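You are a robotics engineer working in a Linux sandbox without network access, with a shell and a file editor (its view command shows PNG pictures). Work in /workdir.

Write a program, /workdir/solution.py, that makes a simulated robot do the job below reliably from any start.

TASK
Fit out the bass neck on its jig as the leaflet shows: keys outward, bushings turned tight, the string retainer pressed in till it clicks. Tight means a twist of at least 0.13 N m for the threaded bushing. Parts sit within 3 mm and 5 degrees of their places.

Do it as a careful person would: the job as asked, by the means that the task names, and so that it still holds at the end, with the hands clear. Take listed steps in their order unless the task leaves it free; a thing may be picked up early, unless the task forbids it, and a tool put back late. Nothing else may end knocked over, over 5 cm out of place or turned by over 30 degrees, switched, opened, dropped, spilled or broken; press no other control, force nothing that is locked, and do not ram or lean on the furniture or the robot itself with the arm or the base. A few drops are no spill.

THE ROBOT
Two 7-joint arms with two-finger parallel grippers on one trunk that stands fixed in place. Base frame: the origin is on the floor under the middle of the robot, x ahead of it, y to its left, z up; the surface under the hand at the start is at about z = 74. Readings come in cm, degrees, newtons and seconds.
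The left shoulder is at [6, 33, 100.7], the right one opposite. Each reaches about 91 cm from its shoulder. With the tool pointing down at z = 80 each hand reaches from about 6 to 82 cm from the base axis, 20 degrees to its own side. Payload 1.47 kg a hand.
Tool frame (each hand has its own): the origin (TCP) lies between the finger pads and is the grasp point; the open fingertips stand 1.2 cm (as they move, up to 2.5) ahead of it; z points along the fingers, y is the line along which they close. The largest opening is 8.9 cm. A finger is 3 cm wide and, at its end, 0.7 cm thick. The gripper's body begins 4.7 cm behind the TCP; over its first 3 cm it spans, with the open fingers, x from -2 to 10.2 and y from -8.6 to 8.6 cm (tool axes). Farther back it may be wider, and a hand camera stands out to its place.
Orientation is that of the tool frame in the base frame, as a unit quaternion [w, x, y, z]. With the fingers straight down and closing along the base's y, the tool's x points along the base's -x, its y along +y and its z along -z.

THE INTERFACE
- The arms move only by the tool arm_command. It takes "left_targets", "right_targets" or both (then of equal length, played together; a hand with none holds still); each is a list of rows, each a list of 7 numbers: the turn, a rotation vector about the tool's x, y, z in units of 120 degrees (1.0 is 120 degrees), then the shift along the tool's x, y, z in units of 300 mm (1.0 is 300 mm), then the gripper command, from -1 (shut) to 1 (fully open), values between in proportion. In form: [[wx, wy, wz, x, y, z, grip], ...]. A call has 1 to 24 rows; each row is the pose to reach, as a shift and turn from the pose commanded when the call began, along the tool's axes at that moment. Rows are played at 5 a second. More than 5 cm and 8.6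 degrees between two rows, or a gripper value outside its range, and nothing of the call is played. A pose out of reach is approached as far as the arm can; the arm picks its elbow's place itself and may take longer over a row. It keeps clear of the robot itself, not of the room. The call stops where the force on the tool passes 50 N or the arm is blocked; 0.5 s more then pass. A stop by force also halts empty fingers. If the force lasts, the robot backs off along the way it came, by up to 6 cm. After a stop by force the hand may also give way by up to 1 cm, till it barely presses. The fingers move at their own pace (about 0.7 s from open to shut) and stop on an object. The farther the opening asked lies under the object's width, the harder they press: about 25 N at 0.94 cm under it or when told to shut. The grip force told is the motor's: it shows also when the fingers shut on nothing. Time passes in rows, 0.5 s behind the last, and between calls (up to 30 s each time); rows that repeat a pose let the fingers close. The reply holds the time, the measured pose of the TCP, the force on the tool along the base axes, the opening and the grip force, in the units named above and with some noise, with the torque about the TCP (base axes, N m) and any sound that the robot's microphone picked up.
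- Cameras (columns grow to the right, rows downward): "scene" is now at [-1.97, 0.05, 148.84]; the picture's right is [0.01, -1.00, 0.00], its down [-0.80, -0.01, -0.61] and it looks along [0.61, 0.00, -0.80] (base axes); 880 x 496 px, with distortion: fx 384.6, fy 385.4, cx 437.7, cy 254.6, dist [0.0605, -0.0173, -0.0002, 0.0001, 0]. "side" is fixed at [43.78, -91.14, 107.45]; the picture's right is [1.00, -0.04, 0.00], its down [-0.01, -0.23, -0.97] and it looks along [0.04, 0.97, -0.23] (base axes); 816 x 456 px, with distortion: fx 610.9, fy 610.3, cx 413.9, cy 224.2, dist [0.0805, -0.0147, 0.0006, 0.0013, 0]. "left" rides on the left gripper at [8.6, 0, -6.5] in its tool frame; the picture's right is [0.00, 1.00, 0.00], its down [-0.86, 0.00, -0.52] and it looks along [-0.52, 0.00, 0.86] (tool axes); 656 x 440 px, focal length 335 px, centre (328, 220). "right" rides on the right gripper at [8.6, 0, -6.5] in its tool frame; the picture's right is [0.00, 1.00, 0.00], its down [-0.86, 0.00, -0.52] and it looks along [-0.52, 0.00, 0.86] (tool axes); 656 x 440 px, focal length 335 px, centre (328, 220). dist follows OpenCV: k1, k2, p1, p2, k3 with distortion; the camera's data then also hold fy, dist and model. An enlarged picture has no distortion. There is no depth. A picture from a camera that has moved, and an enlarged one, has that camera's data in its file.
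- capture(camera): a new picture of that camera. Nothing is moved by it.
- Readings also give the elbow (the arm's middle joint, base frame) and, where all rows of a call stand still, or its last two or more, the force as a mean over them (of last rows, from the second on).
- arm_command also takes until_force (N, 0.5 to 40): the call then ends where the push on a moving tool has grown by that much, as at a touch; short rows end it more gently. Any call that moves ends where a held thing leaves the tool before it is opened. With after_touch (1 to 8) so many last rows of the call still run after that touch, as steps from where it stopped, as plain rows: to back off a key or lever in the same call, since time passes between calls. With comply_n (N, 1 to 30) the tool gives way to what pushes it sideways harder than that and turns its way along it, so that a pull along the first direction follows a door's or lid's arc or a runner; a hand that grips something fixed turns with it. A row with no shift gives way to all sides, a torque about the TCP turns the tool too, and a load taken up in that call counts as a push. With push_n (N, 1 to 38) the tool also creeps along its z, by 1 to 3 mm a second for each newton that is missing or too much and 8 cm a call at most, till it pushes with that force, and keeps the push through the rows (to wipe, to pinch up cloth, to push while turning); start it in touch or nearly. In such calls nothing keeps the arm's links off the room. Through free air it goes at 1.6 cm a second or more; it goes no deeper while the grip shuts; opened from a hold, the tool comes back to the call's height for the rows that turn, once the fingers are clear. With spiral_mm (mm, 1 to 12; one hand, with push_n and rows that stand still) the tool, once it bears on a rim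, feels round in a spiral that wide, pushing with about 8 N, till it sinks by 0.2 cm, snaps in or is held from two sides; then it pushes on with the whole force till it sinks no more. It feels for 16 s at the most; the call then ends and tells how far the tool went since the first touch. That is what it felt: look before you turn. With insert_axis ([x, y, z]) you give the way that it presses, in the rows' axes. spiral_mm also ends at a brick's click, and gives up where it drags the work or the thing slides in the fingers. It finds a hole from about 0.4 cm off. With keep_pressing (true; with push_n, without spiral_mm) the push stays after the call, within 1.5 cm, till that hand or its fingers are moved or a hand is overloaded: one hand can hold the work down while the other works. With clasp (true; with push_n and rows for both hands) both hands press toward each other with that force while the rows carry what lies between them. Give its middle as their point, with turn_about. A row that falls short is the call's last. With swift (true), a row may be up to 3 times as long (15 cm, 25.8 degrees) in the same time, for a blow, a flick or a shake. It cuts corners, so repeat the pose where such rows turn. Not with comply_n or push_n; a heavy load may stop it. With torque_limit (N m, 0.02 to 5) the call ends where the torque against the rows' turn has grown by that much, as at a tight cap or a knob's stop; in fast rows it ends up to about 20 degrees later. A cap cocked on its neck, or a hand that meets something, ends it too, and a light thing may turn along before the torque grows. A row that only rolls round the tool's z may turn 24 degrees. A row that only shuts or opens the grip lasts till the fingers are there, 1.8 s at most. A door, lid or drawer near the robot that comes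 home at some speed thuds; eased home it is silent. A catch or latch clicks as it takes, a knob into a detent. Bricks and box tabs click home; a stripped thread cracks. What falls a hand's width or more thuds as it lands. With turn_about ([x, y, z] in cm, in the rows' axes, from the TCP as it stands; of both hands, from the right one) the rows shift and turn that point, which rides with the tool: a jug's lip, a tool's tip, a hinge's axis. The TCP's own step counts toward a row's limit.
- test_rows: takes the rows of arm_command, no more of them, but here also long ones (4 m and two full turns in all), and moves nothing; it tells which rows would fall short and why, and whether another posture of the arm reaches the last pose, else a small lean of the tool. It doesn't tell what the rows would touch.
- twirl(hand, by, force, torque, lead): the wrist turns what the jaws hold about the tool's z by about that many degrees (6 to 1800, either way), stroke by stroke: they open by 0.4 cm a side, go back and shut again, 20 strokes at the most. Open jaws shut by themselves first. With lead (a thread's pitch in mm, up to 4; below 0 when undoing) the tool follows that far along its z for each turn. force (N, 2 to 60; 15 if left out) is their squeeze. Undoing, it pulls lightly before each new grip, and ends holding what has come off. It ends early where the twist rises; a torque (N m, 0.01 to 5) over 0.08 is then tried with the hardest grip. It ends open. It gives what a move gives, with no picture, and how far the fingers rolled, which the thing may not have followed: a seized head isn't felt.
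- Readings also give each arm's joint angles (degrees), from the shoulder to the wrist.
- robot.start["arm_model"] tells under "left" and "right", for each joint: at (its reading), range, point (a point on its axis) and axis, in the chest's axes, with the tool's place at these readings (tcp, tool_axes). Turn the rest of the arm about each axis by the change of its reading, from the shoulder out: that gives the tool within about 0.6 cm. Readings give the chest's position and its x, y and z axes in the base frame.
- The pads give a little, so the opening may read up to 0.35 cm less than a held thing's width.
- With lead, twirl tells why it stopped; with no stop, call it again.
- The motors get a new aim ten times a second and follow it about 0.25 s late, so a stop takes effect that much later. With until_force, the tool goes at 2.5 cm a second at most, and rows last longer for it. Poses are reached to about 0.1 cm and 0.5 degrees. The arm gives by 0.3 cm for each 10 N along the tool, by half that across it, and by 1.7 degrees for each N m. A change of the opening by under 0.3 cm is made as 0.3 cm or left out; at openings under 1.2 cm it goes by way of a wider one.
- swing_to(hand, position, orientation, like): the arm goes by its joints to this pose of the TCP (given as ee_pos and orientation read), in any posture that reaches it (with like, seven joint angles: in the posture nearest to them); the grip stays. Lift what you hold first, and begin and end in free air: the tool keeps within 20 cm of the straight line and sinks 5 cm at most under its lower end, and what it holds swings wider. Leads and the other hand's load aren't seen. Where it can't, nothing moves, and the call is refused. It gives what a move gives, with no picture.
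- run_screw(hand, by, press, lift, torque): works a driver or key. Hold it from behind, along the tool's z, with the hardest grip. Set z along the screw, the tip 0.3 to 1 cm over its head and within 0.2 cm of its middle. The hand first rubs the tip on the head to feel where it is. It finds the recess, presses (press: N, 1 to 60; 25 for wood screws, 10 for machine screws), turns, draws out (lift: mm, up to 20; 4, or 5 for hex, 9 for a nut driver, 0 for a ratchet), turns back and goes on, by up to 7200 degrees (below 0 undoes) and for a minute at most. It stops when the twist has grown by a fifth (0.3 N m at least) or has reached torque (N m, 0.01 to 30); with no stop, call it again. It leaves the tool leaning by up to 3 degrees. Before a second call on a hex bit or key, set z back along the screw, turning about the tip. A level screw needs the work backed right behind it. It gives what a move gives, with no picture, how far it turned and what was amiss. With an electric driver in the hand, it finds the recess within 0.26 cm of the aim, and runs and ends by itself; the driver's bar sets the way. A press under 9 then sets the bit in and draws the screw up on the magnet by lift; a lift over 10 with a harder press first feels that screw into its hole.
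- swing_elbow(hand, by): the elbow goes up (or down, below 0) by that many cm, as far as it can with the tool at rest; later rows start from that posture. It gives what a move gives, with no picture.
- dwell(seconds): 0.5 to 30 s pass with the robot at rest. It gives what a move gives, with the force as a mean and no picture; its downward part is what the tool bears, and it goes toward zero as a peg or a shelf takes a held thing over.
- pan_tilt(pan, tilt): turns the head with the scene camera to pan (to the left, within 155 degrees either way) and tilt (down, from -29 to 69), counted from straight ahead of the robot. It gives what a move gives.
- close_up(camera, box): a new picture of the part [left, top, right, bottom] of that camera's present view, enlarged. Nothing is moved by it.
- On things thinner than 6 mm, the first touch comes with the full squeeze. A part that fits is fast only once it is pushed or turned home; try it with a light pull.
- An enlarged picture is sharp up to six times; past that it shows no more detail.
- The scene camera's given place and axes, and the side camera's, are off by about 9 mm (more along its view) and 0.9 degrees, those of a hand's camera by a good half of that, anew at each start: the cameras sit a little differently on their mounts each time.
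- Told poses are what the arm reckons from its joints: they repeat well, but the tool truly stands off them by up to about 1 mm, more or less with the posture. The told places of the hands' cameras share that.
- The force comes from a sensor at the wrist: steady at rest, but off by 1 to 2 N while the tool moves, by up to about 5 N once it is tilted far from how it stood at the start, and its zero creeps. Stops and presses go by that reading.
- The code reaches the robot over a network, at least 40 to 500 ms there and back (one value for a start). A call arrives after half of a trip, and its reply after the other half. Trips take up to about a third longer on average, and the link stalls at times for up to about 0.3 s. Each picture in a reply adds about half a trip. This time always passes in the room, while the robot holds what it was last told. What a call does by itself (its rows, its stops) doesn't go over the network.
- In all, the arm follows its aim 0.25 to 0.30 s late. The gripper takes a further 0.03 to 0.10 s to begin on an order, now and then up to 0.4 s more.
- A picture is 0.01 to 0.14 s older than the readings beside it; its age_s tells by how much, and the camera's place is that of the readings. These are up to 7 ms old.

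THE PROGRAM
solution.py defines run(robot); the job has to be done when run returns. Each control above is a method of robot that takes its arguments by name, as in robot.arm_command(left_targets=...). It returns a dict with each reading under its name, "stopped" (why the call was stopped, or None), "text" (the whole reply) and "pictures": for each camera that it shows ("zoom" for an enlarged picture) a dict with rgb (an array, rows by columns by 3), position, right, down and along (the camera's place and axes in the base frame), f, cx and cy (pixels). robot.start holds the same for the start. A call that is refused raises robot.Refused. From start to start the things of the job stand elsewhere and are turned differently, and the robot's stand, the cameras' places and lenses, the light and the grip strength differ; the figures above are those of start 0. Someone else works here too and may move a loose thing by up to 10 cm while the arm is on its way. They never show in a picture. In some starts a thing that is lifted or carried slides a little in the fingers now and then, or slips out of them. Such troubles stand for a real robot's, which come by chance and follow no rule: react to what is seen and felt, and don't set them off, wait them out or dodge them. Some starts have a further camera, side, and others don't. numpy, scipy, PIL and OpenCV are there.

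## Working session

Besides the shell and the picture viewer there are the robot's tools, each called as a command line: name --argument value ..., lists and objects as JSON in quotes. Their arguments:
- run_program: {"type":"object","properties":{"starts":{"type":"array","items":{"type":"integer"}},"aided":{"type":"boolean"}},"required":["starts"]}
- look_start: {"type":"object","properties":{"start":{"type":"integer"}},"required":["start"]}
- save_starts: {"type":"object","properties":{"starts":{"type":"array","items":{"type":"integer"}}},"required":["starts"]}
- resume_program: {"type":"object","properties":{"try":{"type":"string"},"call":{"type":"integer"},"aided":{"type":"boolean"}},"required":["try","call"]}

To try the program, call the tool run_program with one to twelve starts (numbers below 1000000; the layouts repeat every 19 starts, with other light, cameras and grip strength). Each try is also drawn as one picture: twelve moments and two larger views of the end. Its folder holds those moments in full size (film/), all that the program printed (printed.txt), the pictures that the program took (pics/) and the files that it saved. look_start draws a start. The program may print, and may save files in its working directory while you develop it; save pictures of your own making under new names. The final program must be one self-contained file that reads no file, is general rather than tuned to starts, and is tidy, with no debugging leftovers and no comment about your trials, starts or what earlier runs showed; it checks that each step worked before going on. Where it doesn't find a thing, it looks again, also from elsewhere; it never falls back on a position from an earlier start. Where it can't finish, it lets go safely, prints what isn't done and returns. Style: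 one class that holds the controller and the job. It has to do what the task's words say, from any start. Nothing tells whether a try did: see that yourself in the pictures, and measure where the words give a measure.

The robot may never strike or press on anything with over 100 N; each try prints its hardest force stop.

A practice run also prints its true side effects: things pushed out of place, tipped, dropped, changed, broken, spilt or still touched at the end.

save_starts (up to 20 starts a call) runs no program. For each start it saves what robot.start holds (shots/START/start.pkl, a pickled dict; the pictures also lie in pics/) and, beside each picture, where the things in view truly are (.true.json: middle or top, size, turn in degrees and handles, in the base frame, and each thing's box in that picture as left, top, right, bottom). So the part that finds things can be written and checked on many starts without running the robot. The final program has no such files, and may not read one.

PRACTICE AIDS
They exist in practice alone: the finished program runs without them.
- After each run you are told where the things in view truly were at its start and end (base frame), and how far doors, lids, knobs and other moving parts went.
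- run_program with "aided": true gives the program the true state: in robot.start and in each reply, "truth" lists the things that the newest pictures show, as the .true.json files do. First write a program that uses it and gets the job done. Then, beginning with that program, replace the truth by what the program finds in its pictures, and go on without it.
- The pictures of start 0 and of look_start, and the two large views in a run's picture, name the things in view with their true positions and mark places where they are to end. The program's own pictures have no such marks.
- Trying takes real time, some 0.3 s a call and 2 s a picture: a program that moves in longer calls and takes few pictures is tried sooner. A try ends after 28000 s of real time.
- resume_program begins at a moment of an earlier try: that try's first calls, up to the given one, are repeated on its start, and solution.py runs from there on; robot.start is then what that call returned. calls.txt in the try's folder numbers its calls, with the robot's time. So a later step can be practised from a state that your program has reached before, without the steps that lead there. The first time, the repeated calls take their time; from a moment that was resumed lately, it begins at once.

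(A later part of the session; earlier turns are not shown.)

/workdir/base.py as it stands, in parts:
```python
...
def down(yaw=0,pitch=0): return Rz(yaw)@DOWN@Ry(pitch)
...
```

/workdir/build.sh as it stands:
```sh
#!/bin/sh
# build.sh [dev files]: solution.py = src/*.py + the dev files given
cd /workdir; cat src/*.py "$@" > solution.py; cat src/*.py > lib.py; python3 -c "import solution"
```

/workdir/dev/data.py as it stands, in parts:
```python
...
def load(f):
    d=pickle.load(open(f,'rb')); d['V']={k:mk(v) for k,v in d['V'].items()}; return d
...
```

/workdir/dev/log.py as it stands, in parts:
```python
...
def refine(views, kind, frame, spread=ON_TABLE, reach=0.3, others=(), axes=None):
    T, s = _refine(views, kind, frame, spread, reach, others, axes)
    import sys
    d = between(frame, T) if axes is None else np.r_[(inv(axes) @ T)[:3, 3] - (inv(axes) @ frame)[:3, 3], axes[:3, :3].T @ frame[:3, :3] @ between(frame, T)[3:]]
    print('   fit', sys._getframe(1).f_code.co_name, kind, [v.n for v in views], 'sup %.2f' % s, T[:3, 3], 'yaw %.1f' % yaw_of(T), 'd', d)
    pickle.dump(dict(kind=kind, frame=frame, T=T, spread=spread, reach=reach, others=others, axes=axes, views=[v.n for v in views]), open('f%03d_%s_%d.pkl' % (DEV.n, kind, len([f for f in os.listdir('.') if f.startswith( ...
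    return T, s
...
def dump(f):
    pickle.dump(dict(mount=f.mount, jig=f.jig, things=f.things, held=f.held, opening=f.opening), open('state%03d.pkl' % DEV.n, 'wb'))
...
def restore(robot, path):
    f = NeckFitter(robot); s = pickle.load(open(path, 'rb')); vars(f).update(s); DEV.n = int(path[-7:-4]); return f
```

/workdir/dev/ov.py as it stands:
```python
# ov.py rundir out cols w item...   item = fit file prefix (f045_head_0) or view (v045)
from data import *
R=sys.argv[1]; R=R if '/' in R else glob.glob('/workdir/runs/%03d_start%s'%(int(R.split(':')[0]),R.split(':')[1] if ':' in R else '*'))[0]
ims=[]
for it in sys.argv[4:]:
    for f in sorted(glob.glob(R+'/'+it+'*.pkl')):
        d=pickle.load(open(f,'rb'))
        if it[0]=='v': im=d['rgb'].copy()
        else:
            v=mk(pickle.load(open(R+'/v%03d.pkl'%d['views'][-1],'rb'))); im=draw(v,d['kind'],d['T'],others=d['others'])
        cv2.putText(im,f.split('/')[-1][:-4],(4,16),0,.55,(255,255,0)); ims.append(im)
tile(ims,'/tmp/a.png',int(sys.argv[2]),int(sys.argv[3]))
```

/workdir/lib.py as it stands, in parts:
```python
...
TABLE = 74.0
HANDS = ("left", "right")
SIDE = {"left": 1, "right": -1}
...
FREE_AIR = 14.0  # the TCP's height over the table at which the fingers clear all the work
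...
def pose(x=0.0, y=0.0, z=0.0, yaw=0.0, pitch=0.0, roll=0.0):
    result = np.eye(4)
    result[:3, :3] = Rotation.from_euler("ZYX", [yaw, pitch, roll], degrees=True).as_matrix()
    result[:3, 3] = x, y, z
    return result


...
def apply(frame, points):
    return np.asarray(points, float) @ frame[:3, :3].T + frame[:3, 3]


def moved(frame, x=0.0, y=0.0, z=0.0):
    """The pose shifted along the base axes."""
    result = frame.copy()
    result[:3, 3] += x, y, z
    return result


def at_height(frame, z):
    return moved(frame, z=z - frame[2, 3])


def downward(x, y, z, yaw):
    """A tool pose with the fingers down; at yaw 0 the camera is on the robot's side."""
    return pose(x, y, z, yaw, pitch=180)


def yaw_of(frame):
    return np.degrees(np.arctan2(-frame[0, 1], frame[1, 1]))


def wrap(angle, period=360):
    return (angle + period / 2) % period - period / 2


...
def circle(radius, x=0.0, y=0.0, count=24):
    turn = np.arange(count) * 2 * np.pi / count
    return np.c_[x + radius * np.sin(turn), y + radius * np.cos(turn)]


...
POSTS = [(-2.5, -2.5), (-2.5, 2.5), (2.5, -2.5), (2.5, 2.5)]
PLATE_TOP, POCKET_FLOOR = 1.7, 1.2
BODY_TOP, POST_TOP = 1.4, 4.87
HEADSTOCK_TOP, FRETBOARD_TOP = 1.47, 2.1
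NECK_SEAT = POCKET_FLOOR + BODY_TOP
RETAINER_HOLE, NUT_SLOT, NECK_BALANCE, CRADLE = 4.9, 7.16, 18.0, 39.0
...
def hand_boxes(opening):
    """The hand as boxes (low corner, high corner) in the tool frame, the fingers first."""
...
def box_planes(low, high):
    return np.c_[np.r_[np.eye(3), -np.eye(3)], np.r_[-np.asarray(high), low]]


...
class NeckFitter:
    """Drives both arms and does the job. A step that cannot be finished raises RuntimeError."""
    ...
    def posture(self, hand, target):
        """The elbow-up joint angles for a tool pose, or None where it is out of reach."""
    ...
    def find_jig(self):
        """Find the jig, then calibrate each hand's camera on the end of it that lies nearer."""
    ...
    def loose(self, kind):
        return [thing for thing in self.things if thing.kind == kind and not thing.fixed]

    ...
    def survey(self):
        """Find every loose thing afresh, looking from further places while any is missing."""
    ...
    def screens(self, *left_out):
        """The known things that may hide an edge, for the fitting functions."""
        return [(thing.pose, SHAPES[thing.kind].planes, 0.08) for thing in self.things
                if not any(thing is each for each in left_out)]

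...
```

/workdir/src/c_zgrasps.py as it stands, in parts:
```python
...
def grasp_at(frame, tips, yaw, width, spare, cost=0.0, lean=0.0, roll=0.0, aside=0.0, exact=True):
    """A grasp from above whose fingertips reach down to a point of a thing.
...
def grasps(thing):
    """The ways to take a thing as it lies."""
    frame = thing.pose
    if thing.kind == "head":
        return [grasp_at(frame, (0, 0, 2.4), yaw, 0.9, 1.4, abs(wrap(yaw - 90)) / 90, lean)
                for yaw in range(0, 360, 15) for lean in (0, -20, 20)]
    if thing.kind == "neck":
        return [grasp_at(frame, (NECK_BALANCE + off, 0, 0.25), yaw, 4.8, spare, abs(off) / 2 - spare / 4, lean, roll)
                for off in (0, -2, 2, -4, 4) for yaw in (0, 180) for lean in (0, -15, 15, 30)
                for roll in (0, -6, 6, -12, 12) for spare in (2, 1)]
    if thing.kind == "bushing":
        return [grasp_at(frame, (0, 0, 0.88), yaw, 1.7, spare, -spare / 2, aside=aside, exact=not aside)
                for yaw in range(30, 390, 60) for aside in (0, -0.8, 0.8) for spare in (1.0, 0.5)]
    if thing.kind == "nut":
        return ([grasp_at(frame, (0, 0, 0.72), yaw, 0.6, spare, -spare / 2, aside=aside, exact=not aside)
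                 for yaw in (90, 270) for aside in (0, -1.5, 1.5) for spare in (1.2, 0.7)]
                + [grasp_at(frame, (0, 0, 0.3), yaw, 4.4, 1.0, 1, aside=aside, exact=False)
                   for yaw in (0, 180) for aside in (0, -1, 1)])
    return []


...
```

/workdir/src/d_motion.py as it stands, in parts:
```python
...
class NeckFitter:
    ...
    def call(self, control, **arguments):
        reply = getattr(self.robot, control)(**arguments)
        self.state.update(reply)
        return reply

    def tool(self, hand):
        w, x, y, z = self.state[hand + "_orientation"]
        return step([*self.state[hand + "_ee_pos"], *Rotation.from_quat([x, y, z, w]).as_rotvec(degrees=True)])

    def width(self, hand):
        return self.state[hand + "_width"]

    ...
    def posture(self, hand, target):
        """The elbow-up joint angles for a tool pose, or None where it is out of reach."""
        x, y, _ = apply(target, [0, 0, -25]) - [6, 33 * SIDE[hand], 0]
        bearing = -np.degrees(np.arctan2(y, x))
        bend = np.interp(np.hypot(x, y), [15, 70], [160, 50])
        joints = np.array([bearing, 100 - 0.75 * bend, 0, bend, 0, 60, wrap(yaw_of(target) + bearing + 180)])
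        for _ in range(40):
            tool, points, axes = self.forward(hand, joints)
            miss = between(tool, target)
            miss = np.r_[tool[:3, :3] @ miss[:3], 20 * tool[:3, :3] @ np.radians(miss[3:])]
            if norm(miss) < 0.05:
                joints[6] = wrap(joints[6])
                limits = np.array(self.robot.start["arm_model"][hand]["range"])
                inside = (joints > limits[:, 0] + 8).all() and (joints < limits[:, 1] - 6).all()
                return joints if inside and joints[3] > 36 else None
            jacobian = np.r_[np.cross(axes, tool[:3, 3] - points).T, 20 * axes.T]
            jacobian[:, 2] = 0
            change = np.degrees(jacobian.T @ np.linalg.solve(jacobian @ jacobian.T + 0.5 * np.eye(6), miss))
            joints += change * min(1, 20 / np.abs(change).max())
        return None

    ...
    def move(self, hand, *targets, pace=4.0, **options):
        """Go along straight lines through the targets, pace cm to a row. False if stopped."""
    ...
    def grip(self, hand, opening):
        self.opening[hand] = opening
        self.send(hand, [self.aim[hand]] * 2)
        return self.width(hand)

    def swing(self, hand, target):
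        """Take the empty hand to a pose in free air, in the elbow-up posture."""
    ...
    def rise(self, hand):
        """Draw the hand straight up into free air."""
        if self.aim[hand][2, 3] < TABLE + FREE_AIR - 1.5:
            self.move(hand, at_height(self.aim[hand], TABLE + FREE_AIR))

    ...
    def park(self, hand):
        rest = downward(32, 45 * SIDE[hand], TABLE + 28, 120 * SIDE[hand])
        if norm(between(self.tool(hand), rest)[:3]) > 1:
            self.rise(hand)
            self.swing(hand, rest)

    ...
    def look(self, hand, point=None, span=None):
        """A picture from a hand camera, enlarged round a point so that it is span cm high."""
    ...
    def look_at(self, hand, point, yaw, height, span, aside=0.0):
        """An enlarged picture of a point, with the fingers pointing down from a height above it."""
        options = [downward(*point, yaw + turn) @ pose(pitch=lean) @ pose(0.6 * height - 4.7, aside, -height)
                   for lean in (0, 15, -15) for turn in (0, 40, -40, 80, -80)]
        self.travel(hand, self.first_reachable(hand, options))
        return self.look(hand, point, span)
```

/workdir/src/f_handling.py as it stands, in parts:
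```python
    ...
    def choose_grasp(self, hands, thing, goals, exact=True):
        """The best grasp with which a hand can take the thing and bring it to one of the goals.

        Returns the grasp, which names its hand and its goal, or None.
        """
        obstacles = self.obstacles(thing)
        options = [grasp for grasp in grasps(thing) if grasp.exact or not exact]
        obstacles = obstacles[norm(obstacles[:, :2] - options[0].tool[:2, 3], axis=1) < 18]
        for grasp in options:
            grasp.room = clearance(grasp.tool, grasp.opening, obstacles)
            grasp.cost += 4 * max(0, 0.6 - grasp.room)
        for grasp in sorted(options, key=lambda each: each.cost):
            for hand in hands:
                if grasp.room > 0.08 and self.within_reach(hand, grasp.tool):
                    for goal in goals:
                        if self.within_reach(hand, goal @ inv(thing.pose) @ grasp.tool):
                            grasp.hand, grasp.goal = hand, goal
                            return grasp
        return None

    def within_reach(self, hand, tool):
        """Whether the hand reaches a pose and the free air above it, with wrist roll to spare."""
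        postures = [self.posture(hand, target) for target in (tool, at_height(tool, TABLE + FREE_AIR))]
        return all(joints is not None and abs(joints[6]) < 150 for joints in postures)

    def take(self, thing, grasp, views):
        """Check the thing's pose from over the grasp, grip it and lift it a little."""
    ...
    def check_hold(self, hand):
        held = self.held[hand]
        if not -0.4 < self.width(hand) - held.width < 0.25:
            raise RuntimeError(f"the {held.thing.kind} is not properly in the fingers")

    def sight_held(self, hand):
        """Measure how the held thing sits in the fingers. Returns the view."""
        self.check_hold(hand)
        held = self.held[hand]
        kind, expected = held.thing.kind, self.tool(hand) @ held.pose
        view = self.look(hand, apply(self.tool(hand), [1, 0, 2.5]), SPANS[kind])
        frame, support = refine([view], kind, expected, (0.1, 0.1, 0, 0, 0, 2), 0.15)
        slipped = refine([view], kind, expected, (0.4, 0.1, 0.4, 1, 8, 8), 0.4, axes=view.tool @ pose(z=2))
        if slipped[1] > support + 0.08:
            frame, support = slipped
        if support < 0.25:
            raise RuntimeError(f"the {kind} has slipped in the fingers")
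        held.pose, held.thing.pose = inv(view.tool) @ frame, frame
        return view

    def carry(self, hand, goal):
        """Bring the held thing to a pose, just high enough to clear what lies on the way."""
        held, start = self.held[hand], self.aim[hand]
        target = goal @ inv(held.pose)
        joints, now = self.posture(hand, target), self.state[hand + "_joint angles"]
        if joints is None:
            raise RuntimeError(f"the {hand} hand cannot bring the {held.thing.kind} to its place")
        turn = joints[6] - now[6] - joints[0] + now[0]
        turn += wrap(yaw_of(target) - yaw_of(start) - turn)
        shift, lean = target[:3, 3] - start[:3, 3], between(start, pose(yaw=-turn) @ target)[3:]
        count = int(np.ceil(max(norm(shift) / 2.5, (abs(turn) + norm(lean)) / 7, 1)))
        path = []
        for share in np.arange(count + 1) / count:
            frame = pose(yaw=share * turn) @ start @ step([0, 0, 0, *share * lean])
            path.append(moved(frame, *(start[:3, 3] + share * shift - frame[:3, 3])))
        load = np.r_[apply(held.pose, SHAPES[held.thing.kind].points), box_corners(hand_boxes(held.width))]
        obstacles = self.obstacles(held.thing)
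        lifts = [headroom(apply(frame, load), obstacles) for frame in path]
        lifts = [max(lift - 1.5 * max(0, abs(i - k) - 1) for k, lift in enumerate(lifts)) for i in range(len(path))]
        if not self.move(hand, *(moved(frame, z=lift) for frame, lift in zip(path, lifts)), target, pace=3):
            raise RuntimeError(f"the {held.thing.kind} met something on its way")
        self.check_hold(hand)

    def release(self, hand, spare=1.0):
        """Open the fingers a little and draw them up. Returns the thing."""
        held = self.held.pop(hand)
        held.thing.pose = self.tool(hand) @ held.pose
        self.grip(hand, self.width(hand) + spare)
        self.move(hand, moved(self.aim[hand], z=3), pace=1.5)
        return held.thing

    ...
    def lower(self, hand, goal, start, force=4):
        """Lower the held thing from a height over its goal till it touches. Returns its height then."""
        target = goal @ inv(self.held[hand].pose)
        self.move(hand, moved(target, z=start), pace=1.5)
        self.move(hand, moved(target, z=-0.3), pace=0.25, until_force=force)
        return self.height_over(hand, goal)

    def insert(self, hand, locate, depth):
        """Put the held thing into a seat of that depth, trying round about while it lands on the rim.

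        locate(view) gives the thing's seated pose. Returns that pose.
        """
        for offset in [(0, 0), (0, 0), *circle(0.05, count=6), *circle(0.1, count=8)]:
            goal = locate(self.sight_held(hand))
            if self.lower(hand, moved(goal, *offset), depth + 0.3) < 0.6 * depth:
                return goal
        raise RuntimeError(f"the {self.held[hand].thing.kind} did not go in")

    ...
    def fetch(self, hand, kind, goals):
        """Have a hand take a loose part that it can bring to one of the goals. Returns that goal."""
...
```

View /tmp/a.png

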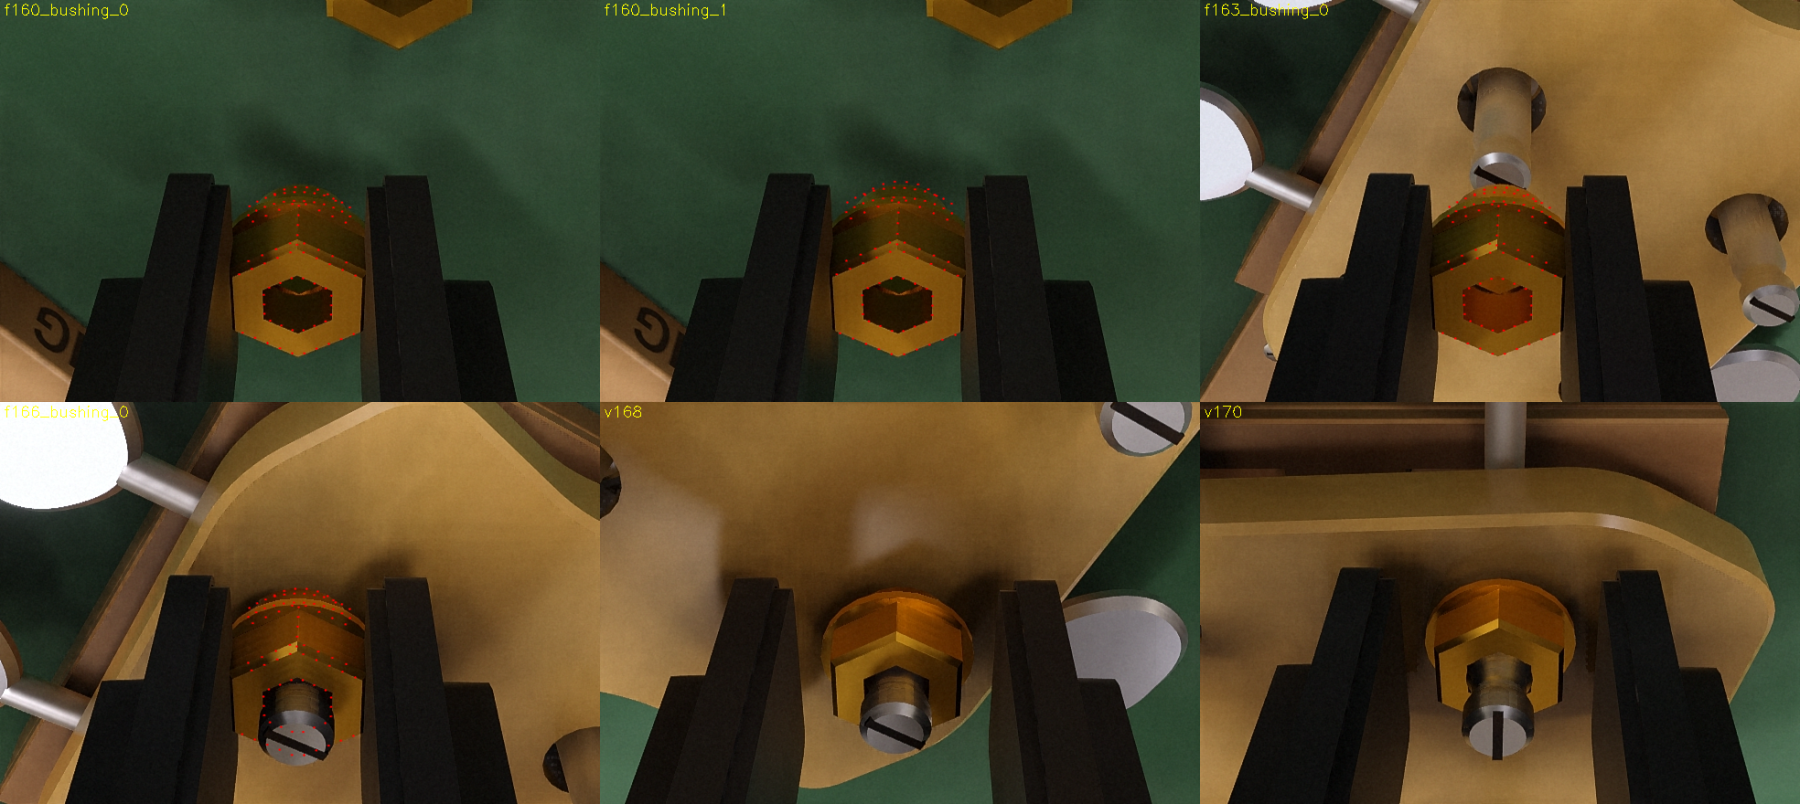

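resume_program --try "010_start0" --call 170

```text
start 0: the program ran to its end; ended at 304 s after 4 calls; force stops 0; side effects: none; picture: runs/011_start0/film.png
truly, at the start (base frame, cm): machine head middle [61.9, 34.4, 76.4], turned -137.0 degrees; machine head middle [63.5, 19.8, 76.4], turned -17.0 degrees; machine head middle [44.7, 5.8, 76.4], turned 143.0 degrees; machine head middle [39.4, 27.0, 76.4], turned -82.0 degrees; bass neck middle [69.1, -11.1, 75.0], turned -92.0 degrees; bone nut middle [46.7, 12.8, 74.6], turned -101.0 degrees; threaded bushing middle [37.8, -20.2, 74.8], turned 78.0 degrees; threaded bushing middle [48.6, -16.7, 74.8], turned -25.0 degrees; threaded bushing middle [47.4, -6.8, 74.8], turned 141.0 degrees; threaded bushing middle [38.5, -2.5, 74.8], turned -157.0 degrees; string retainer middle [50.7, -32.2, 74.8], turned -6.0 degrees; bushing board middle [43.3, -22.5, 74.9], turned -90.0 degrees; power lead middle [47.5, -46.2, 74.2]; power plug middle [58.7, -44.1, 74.5], turned 90.0 degrees; burnt valve middle [45.8, 54.0, 79.2], turned -90.0 degrees
truly, at the end (base frame, cm): machine head middle [60.9, 18.5, 77.6], turned 90.0 degrees; machine head middle [51.7, 18.5, 77.6], turned -90.0 degrees; machine head middle [51.7, 13.5, 77.6], turned -90.0 degrees; machine head middle [60.9, 13.5, 77.6], turned 90.0 degrees; bass neck middle [56.3, -2.2, 77.6], turned -90.0 degrees; bone nut middle [46.7, 12.8, 74.6], turned -101.0 degrees; threaded bushing middle [37.8, -20.2, 74.8], turned 78.0 degrees; threaded bushing middle [48.6, -16.7, 74.8], turned -25.0 degrees; threaded bushing middle [53.8, 18.5, 78.6], turned 101.0 degrees; threaded bushing middle [44.2, -9.0, 74.8], turned -157.0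 degrees; string retainer middle [50.7, -32.2, 74.8], turned -6.0 degrees; power lead middle [47.5, -46.2, 74.2]; patch lead middle [47.3, -54.7, 74.3]; scrap tray middle [60.3, 50.5, 75.5], turned -90.0 degrees; burnt valve middle [45.8, 54.0, 79.2], turned -90.0 degrees; power lead middle [47.5, -63.4, 74.2]
real 3s ['time: 301.5', 'fingers rolled: 0.0', 'strokes: 0', 'stopped: the jaws are shut, and hold nothing'] the jaws are shut, and hold nothing|['time: 303.9', 'fingers rolled: 0.0', 'strokes: 0', 'stopped: the jaws are shut, and hold nothing'] the jaws are shut, and hold nothing
```

```bash
cd /workdir; cut -c1-600 runs/011_start0/log.txt; cat runs/011_start0/printed.txt | cut -c1-300 | tail -5
```

```text
#171 302s dev_run<run twirl l n=0 {'by': 720, 'force': 15, 'torque': 0.18, 'lead': 1.0} [53.7  18.54 82.8 ] yaw -170.6 tilt 0.5 w 0.00 F [-0.2, 0.7, -0.2] q [36, 17, -20, 121, 9, 43, 20] M [-0.1, -0.02, 0.0] the jaws are shut, and hold nothing
     {'fingers rolled': 0.0, 'strokes': 0}
['time: 301.5', 'fingers rolled: 0.0', 'strokes: 0', 'stopped: the jaws are shut, and hold nothing'] the jaws are shut, and hold nothing
#173 304s dev_run<run twirl l n=0 {'by': 720, 'force': 15, 'torque': 0.18, 'lead': 1.0} [53.7  18.54 82.8 ] yaw -170.6 tilt 0.5 w 0.00 F [-0.2, 0.5, 0.0] q [36, 17, -20, 121, 9, 43, 20] M [-0.08, -0.04, 0.0] the jaws are shut, and hold nothing
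     {'fingers rolled': 0.0, 'strokes': 0}
['time: 303.9', 'fingers rolled: 0.0', 'strokes: 0', 'stopped: the jaws are shut, and hold nothing'] the jaws are shut, and hold nothing
real 3s ['time: 301.5', 'fingers rolled: 0.0', 'strokes: 0', 'stopped: the jaws are shut, and hold nothing'] the jaws are shut, and hold nothing|['time: 303.9', 'fingers rolled: 0.0', 'strokes: 0', 'stopped: the jaws are shut, and hold nothing'] the jaws are shut, and hold nothing
```

```bash
cd /workdir; tail -22 runs/011_start0/calls.txt | tr '\n' '|'; echo; tail -18 runs/010_start0/calls.txt | tr '\n' '|'; ls runs/011_start0 runs/011_start0/film runs/011_start0/pics; cd dev;  python3 ov.py 11 2 500 v
```

```text
153 254.6 s close_up|154 256.9 s swing_to|155 258.2 s arm_command|156 258.3 s close_up|157 260.9 s arm_command|158 262.2 s arm_command|159 263.5 s arm_command|160 263.7 s close_up|161 269.3 s arm_command|162 273.0 s arm_command|163 273.1 s close_up|164 274.3 s arm_command|165 275.8 s arm_command|166 276.0 s close_up|167 296.7 s twirl|168 296.9 s close_up|169 299.1 s twirl|170 299.2 s close_up|171 301.5 s twirl|172 301.6 s close_up|173 303.9 s twirl|174 304.0 s close_up|
153 254.6 s close_up|154 256.9 s swing_to|155 258.2 s arm_command|156 258.3 s close_up|157 260.9 s arm_command|158 262.2 s arm_command|159 263.5 s arm_command|160 263.7 s close_up|161 269.3 s arm_command|162 273.0 s arm_command|163 273.1 s close_up|164 274.3 s arm_command|165 277.5 s arm_command|166 277.6 s close_up|167 296.3 s twirl|168 296.4 s close_up|169 356.4 s twirl|170 356.5 s close_up|runs/011_start0:
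calls.txt
film
film.png
log.txt
pics
printed.txt
solution.py
v172.pkl
v174.pkl

runs/011_start0/film:
00_219s.png
01_219s.png
02_231s.png
03_231s.png
04_251s.png
05_251s.png
06_269s.png
07_269s.png
08_297s.png
09_297s.png
10_304s.png
11_304s.png

runs/011_start0/pics:
204_zoom.json
204_zoom.png
206_zoom.json
206_zoom.png
208_zoom.json
208_zoom.png
```

View /tmp/a.png

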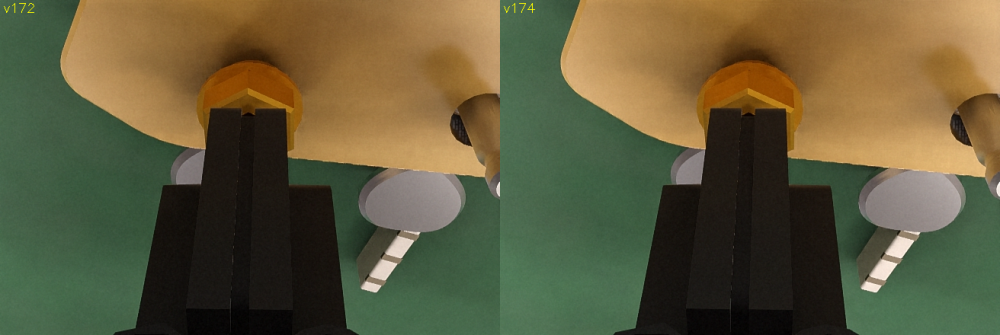

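```bash
cd /workdir
cat > dev/t12.py <<'EOF'
from data import *
s=pickle.load(open('/workdir/shots/0/start.pkl','rb'))
f=NeckFitter(SimpleNamespace(start=s))
for turn in (90,180):
  for flip in ((0,) if turn==90 else (0,180)):
    for x in (42,50,58):
      for head in (-20,0,20):
        R=pose(x,0,TABLE+20,head)@downward(0,0,0,90)@pose(pitch=-turn/2)@pose(yaw=flip)
        L=R@pose(pitch=turn)@pose(yaw=180)
        R=R@pose(z=-2.5);L=L@pose(z=-2.5)
        a,b=f.posture('right',R),f.posture('left',L)
        print(turn,flip,x,head,R[:3,2],R[:3,0],None if a is None else a.round(),None if b is None else b.round())
print(s['arm_model']['left']['range'])
EOF
cd dev; python3 t12.py
```

```text
90 0 42 -20 [ 0.24  0.66 -0.71] [-0.24 -0.66 -0.71] [ 38. -15.   0. 146.  71.  23.  87.] [ 23.   2.   0. 125.  52.  63.  64.]
90 0 42 0 [ 0.    0.71 -0.71] [-0.   -0.71 -0.71] [ 28.  -8.   0. 138.  62.  45.  74.] [ 28.  -8.   0. 137.  62.  45.  74.]
90 0 42 20 [-0.24  0.66 -0.71] [ 0.24 -0.66 -0.71] [ 23.   2.   0. 125.  52.  63.  64.] [ 38. -14.   0. 146.  71.  23.  87.]
90 0 50 -20 [ 0.24  0.66 -0.71] [-0.24 -0.66 -0.71] [ 31.  -2.   0. 132.  68.  29.  85.] [ 19.  15.   0. 107.  50.  68.  65.]
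90 0 50 0 [ 0.    0.71 -0.71] [-0.   -0.71 -0.71] [ 23.   5.   0. 122.  59.  50.  74.] [ 23.   5.   0. 122.  59.  50.  74.]
90 0 50 20 [-0.24  0.66 -0.71] [ 0.24 -0.66 -0.71] [ 19.  15.   0. 108.  50.  68.  65.] [ 31.  -2.   0. 132.  68.  29.  85.]
90 0 58 -20 [ 0.24  0.66 -0.71] [-0.24 -0.66 -0.71] [ 25.  11.   0. 117.  63.  34.  86.] [16. 30.  0. 86. 47. 75. 68.]
90 0 58 0 [ 0.    0.71 -0.71] [-0.   -0.71 -0.71] [ 19.  18.   0. 105.  55.  55.  76.] [ 19.  18.   0. 105.  55.  55.  76.]
90 0 58 20 [-0.24  0.66 -0.71] [ 0.24 -0.66 -0.71] [16. 30.  0. 87. 47. 75. 68.] [ 25.  11.   0. 117.  63.  34.  86.]
180 0 42 -20 [ 0.34  0.94 -0.  ] [-0. -0. -1.] None [  8.  25.   0. 123.  80.  96.  32.]
180 0 42 0 [ 0.  1. -0.] [-0. -0. -1.] [ 10.  12.   0. 142.  99.  86.  26.] [ 10.  12.   0. 142.  99.  86.  26.]
180 0 42 20 [-0.34  0.94 -0.  ] [ 0. -0. -1.] [  8.  25.   0. 123.  80.  96.  32.] [ 19.   1.   0. 157. 126.  76.  18.]
180 0 50 -20 [ 0.34  0.94 -0.  ] [-0. -0. -1.] [ 15.  11.   0. 142. 122.  75.  22.] [  7.  36.   0. 105.  80.  98.  39.]
180 0 50 0 [ 0.  1. -0.] [-0. -0. -1.] [  8.  22.   0. 126.  97.  86.  31.] [  8.  23.   0. 126.  97.  86.  31.]
180 0 50 20 [-0.34  0.94 -0.  ] [ 0. -0. -1.] [  7.  36.   0. 105.  80.  98.  39.] [ 15.  12.   0. 142. 122.  75.  22.]
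180 0 58 -20 [ 0.34  0.94 -0.  ] [-0. -0. -1.] [ 12.  22.   0. 127. 118.  74.  27.] [  6.  49.   0.  83.  80. 101.  48.]
180 0 58 0 [ 0.  1. -0.] [-0. -0. -1.] [  7.  33.   0. 109.  96.  86.  38.] [  7.  33.   0. 109.  96.  86.  38.]
180 0 58 20 [-0.34  0.94 -0.  ] [ 0. -0. -1.] None [ 12.  22.   0. 126. 118.  74.  27.]
180 180 42 -20 [ 0.34  0.94 -0.  ] [-0.  0.  1.] None [   8.   25.    0.  123.   80.   96. -148.]
180 180 42 0 [ 0.  1. -0.] [-0.  0.  1.] [  10.   12.    0.  142.   99.   86. -154.] [  10.   12.    0.  142.   99.   86. -154.]
180 180 42 20 [-0.34  0.94 -0.  ] [-0.  0.  1.] [   8.   25.    0.  123.   80.   96. -148.] [  19.    1.    0.  157.  126.   76. -162.]
180 180 50 -20 [ 0.34  0.94 -0.  ] [-0.  0.  1.] [  15.   11.    0.  142.  122.   75. -158.] [   7.   36.    0.  105.   80.   98. -141.]
180 180 50 0 [ 0.  1. -0.] [-0.  0.  1.] [   8.   22.    0.  126.   97.   86. -149.] [   8.   23.    0.  126.   97.   86. -149.]
180 180 50 20 [-0.34  0.94 -0.  ] [-0.  0.  1.] [   7.   36.    0.  105.   80.   98. -141.] [  15.   12.    0.  142.  122.   75. -158.]
180 180 58 -20 [ 0.34  0.94 -0.  ] [-0.  0.  1.] [  12.   22.    0.  127.  118.   74. -153.] [   6.   49.    0.   83.   80.  101. -132.]
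180 180 58 0 [ 0.  1. -0.] [-0.  0.  1.] [   7.   33.    0.  109.   96.   86. -142.] [   7.   33.    0.  109.   96.   86. -142.]
180 180 58 20 [-0.34  0.94 -0.  ] [-0.  0.  1.] None [  12.   22.    0.  126.  118.   74. -153.]
[[-175.0, 175.0], [-116.0, 118.0], [-175.0, 175.0], [-3.0, 181.0], [-175.0, 175.0], [-95.0, 178.0], [-175.0, 175.0]]
```

```bash
cd /workdir; python3 - <<'EOF'
def sub(p,a,b):
    s=open(p).read(); assert a in s,(p,a); open(p,'w').write(s.replace(a,b))
sub('src/d_motion.py','''        bearing = -np.degrees(np.arctan2(y, x))
''','''        bearing = -SIDE[hand] * np.degrees(np.arctan2(y, x))
''')
sub('src/d_motion.py','''        joints = np.array([bearing, 100 - 0.75 * bend, 0, bend, 0, 60, wrap(yaw_of(target) + bearing + 180)])
''','''        roll = wrap(SIDE[hand] * yaw_of(target) + bearing + 180)
        joints = np.array([bearing, 100 - 0.75 * bend, 0, bend, 0, 60, roll])
''')
sub('src/f_handling.py','''        turn = joints[6] - now[6] - joints[0] + now[0]
''','''        turn = SIDE[hand] * (joints[6] - now[6] - joints[0] + now[0])
''')
sub('src/f_handling.py','''                if grasp.room > 0.08 and self.within_reach(hand, grasp.tool):
                    for goal in goals:
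                        if self.within_reach(hand, goal @ inv(thing.pose) @ grasp.tool):
                            grasp.hand, grasp.goal = hand, goal
                            return grasp
        return None
''','''                if grasp.room > 0.08 and self.within_reach(hand, grasp.tool):
                    for goal in goals(grasp) if callable(goals) else goals:
                        if self.within_reach(hand, goal @ inv(thing.pose) @ grasp.tool):
                            grasp.hand, grasp.goal = hand, goal
                            return grasp
        return None
''')
sub('src/c_zgrasps.py','''    return []
''','''    return retainer_grasps(frame)


def retainer_grasps(frame):
    """By the pin, with the head left free for the other hand; or by the head, for moving it."""
    pin = -frame[:3, 2]
    flat = pose(*frame[:2, 3], frame[2, 3], np.degrees(np.arctan2(pin[1], pin[0])))
    if pin[2] > 0.7:
        return [grasp_at(flat, (0, 0, 0.85), yaw, 0.4, 1.0, abs(wrap(yaw - 90)) / 90) for yaw in range(0, 360, 30)]
    return ([grasp_at(flat, (2.35, 0, -0.5), 180, 0.4, spare, -spare / 2) for spare in (1.2, 0.7)]
            + [grasp_at(flat, (0, 0, -0.5), yaw, 1.6, spare, -spare / 2, aside=aside, exact=False)
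               for yaw in (0, 180) for aside in (0, -1, 1) for spare in (1.0, 0.5)])
''')
sub('src/c_zgrasps.py','(0, 0, 0.88), yaw, 1.7','(0, 0, 0.93), yaw, 1.7')
sub('src/f_handling.py','goals(grasp) if callable(goals) else goals','goals')
sub('src/f_handling.py','''    def insert(self, hand, locate, depth):
        """Put the held thing into a seat of that depth, trying round about while it lands on the rim.

        locate(view) gives the thing's seated pose. Returns that pose.
        """
        for offset in [(0, 0), (0, 0), *circle(0.05, count=6), *circle(0.1, count=8)]:
            goal = locate(self.sight_held(hand))
            if self.lower(hand, moved(goal, *offset), depth + 0.3) < 0.6 * depth:
                return goal
''','''    def insert(self, hand, base, seat, rim, entered, force=4):
        """Put the held thing into its seat on a base, trying round about while it lands on the rim.

        Rim and entered are the thing's heights over the seat when it lies on the rim and when it is
        surely in. Returns the seated pose.
        """
        for offset in [(0, 0), (0, 0), *circle(0.05, count=6), *circle(0.1, count=8)]:
            goal = self.resight(self.sight_held(hand), base) @ seat
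            if self.lower(hand, moved(goal, *offset), rim + 0.3, force) < entered:
                return goal
''')
sub('src/f_handling.py','''        if slipped[1] > support + 0.08:''','''        if slipped[1] > support + 0.2:''')
EOF
cat > src/g_job.py <<'EOF'
    # --------------------------------------------------------------------------- the job

    def fixed(self, kind):
        return [thing for thing in self.things if thing.kind == kind and thing.fixed]

    def resight(self, view, thing):
        """The pose of the jig or of a fitted part as this view shows it."""
        return refine([view], thing.kind, thing.pose, (0.1, 0.1, 0, 0, 0, 0.2), 0.15, self.screens(thing))[0]

    def leave(self, hand, goal, spare=1.0):
        thing = self.release(hand, spare)
        thing.pose, thing.fixed = goal, True

    def fit_head(self, x, y):
        """Put a machine head into a pocket, its key pointing away from the jig's middle line."""
        jig, seat = self.fixed("jig")[0], pose(x, y, POCKET_FLOOR, 0 if y < 0 else 180)
        goal = self.fetch("left", "head", [jig.pose @ seat])
        self.carry("left", moved(goal, z=1.4))
        self.leave("left", self.insert("left", jig, seat, PLATE_TOP - POCKET_FLOOR, 0.3))

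    def fit_neck(self):
        """Lower the neck over the posts, with its heel in the cradle."""
        neck = self.loose("neck")[0]
        grasp = self.choose_grasp(HANDS, neck, [self.jig["left"] @ pose(z=NECK_SEAT)])
        if grasp is None:
            raise RuntimeError("neither hand can get at the neck")
        hand = grasp.hand
        goal = self.jig[hand] @ pose(z=NECK_SEAT)
        self.take(neck, grasp, [])
        self.sight_held(hand)
        self.carry(hand, moved(goal, z=4.5))
        self.sight_held(hand)
        self.lower(hand, goal, 4.2)
        self.leave(hand, self.jig["left"] @ pose(z=NECK_SEAT))
        self.opening["left"] = 8.88
        self.grip("left", 8.88)
        views = [self.look_at("left", apply(neck.pose, [0, 0, HEADSTOCK_TOP]), yaw, 13, 14) for yaw in (90, 180)]
        refine(views, "neck", neck.pose, (0.3, 0.3, 0.3, 2, 2, 1), others=self.screens(neck))

    def fit_bushing(self, x, y):
        """Put a bushing over a post and turn it tight."""
        neck, seat = self.fixed("neck")[0], pose(x, y, HEADSTOCK_TOP - 0.6)
        goal = self.fetch("left", "bushing", [neck.pose @ seat @ pose(yaw=turn) for turn in range(0, 360, 60)])
        rim = POST_TOP - BODY_TOP - seat[2, 3]
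        self.carry("left", moved(goal, z=rim + 1))
        goal = self.insert("left", neck, inv(neck.pose) @ goal, rim, 0.55, 8)
        for _ in range(4):
            reply = self.call("twirl", hand="left", by=1800, force=15, torque=0.18, lead=0.8)
            if reply["stopped"]:
                break
        self.aim["left"] = self.tool("left")
        self.leave("left", goal, 0)

    def fit_nut(self):
        """Put the nut into its slot and press it down."""
        neck = self.fixed("neck")[0]
        goal = self.fetch("left", "nut", [neck.pose @ pose(NUT_SLOT, 0, HEADSTOCK_TOP, turn) for turn in (0, 180)])
        self.carry("left", moved(goal, z=1.6))
        self.leave("left", self.insert("left", neck, inv(neck.pose) @ goal, FRETBOARD_TOP - HEADSTOCK_TOP, 0.35))

    def hand_over(self):
        """Pass the retainer from the right hand, which has its pin, to the left hand."""
        held = self.held["right"]
        turn = 180 if held.pose[2, 2] > 0.7 else 90
        place = np.clip(self.jig["left"][0, 3] - 10, 45, 56), 0, TABLE + 10 + turn / 15
        giving = downward(*place, 90) @ pose(pitch=-turn / 2) @ pose(*-held.pose[:3, 3])
        self.rise("right")
        self.swing("right", giving)
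        self.check_hold("right")
        thing = held.thing
        thing.pose = self.tool("right") @ held.pose

        def taking():
            return moved(giving, *thing.pose[:3, 3] - giving[:3, 3]) @ pose(0, 0, 0, 180, -turn) @ pose(z=-2.38)

        self.grip("left", 3.4)
        self.swing("left", taking() @ pose(0, 3, -7))
        fingers = [(self.tool("right"), [box_planes(*box) for box in hand_boxes(held.width)], 0.08)]
        views = [self.look("left", thing.pose[:3, 3], 5)]
        self.move("left", taking() @ pose(z=-2.5))
        views.append(self.look("left", thing.pose[:3, 3], 5))
        thing.pose, support = refine(views, "retainer", thing.pose, (0.3, 0.3, 0.3, 4, 4, 4), 0.4, fingers)
        self.move("left", taking(), until_force=4)
        self.grip("left", 0)
        self.held["left"] = SimpleNamespace(thing=thing, width=1.6, pose=inv(self.tool("left")) @ thing.pose)
        self.look("left", thing.pose[:3, 3], 5)
        self.check_hold("left")
        del self.held["right"]
        self.grip("right", 2.4)
        self.move("right", self.aim["right"] @ pose(z=-6))
        self.park("right")

    def fit_retainer(self):
        """Start the retainer's pin in the small hole and press it home."""
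        neck = self.fixed("neck")[0]
        self.fetch("right", "retainer", [self.loose("retainer")[0].pose])
        self.hand_over()
        held = self.held["left"]
        place = apply(neck.pose, [RETAINER_HOLE, 0, HEADSTOCK_TOP + 0.7])
        goal = downward(*place, 180) @ moved(held.pose, *-held.pose[:3, 3])
        self.sight_held("left")
        self.swing("left", at_height(goal @ inv(held.pose), TABLE + FREE_AIR))
        self.move("left", moved(goal, z=1.9) @ inv(held.pose))
        goal = self.resight(self.sight_held("left"), neck) @ inv(neck.pose) @ goal
        print(self.lower("left", goal, 1.2))
        self.sight_held("left")

    def work(self):
        self.find_jig()
        self.survey()
        for x, y in POSTS:
            self.fit_head(x, y)
        self.fit_neck()
        for x, y in POSTS:
            self.fit_bushing(x, y)
        self.fit_nut()
        self.fit_retainer()


def run(robot):
    NeckFitter(robot).work()

EOF
cat > dev/x1.py <<'EOF'

def dev_run(robot):
    f = restore(robot, '/workdir/runs/008_start0/state133.pkl')
    neck = f.fixed('neck')[0]; J = f.jig['left']; neck.pose = J @ pose(z=NECK_SEAT)
    for step_ in [lambda: f.fit_bushing(*POSTS[2]), f.fit_nut, f.fit_retainer]:
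        for i in range(2):
            try:
                step_(); break
            except RuntimeError as e:
                print(e)
                if f.width('left') > 0.2 and f.held: raise
                f.held.clear(); f.opening['left'] = 8.88; f.survey()
    dump(f)
EOF
./build.sh dev/log.py dev/x1.py
```

```text
(no output)
```

resume_program --try "008_start0" --call 133

```text
start 0: the program ran to its end; ended at 533 s after 118 calls; force stops 0; side effects: bn retainer is still touched; picture: runs/012_start0/film.png
truly, at the start (base frame, cm): machine head middle [61.9, 34.4, 76.4], turned -137.0 degrees; machine head middle [63.5, 19.8, 76.4], turned -17.0 degrees; machine head middle [44.7, 5.8, 76.4], turned 143.0 degrees; machine head middle [39.4, 27.0, 76.4], turned -82.0 degrees; bass neck middle [69.1, -11.1, 75.0], turned -92.0 degrees; bone nut middle [46.7, 12.8, 74.6], turned -101.0 degrees; threaded bushing middle [37.8, -20.2, 74.8], turned 78.0 degrees; threaded bushing middle [48.6, -16.7, 74.8], turned -25.0 degrees; threaded bushing middle [47.4, -6.8, 74.8], turned 141.0 degrees; threaded bushing middle [38.5, -2.5, 74.8], turned -157.0 degrees; string retainer middle [50.7, -32.2, 74.8], turned -6.0 degrees; bushing board middle [43.3, -22.5, 74.9], turned -90.0 degrees; power lead middle [47.5, -46.2, 74.2]; power plug middle [58.7, -44.1, 74.5], turned 90.0 degrees; burnt valve middle [45.8, 54.0, 79.2], turned -90.0 degrees
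truly, at the end (base frame, cm): machine head middle [60.9, 18.6, 77.6], turned 90.0 degrees; machine head middle [51.7, 18.5, 77.6], turned -90.0 degrees; machine head middle [51.7, 13.6, 77.6], turned -91.0 degrees; machine head middle [60.9, 13.5, 77.6], turned 90.0 degrees; bass neck middle [56.3, -2.2, 77.6], turned -90.0 degrees; bone nut middle [56.4, 8.8, 78.7], turned -90.0 degrees; threaded bushing middle [37.8, -20.2, 74.8], turned 78.0 degrees; threaded bushing middle [48.6, -16.7, 74.8], turned -25.0 degrees; threaded bushing middle [53.8, 13.5, 78.0], turned 13.0 degrees; threaded bushing middle [38.5, -2.5, 74.8], turned -157.0 degrees; string retainer middle [41.2, 1.1, 76.2], turned -47.0 degrees; bushing board middle [43.3, -22.5, 74.9], turned -90.0 degrees; power lead middle [47.5, -46.2, 74.2]; patch lead middle [47.3, -54.7, 74.3]; power lead middle [47.5, -63.4, 74.2]; power plug middle [58.7, -44.1, 74.5], turned 90.0 degrees
real 183s the bushing is not properly in the fingers|the retainer is not properly in the fingers|Traceback (most recent call last):|RuntimeError: the retainer is not properly in the fingers
```

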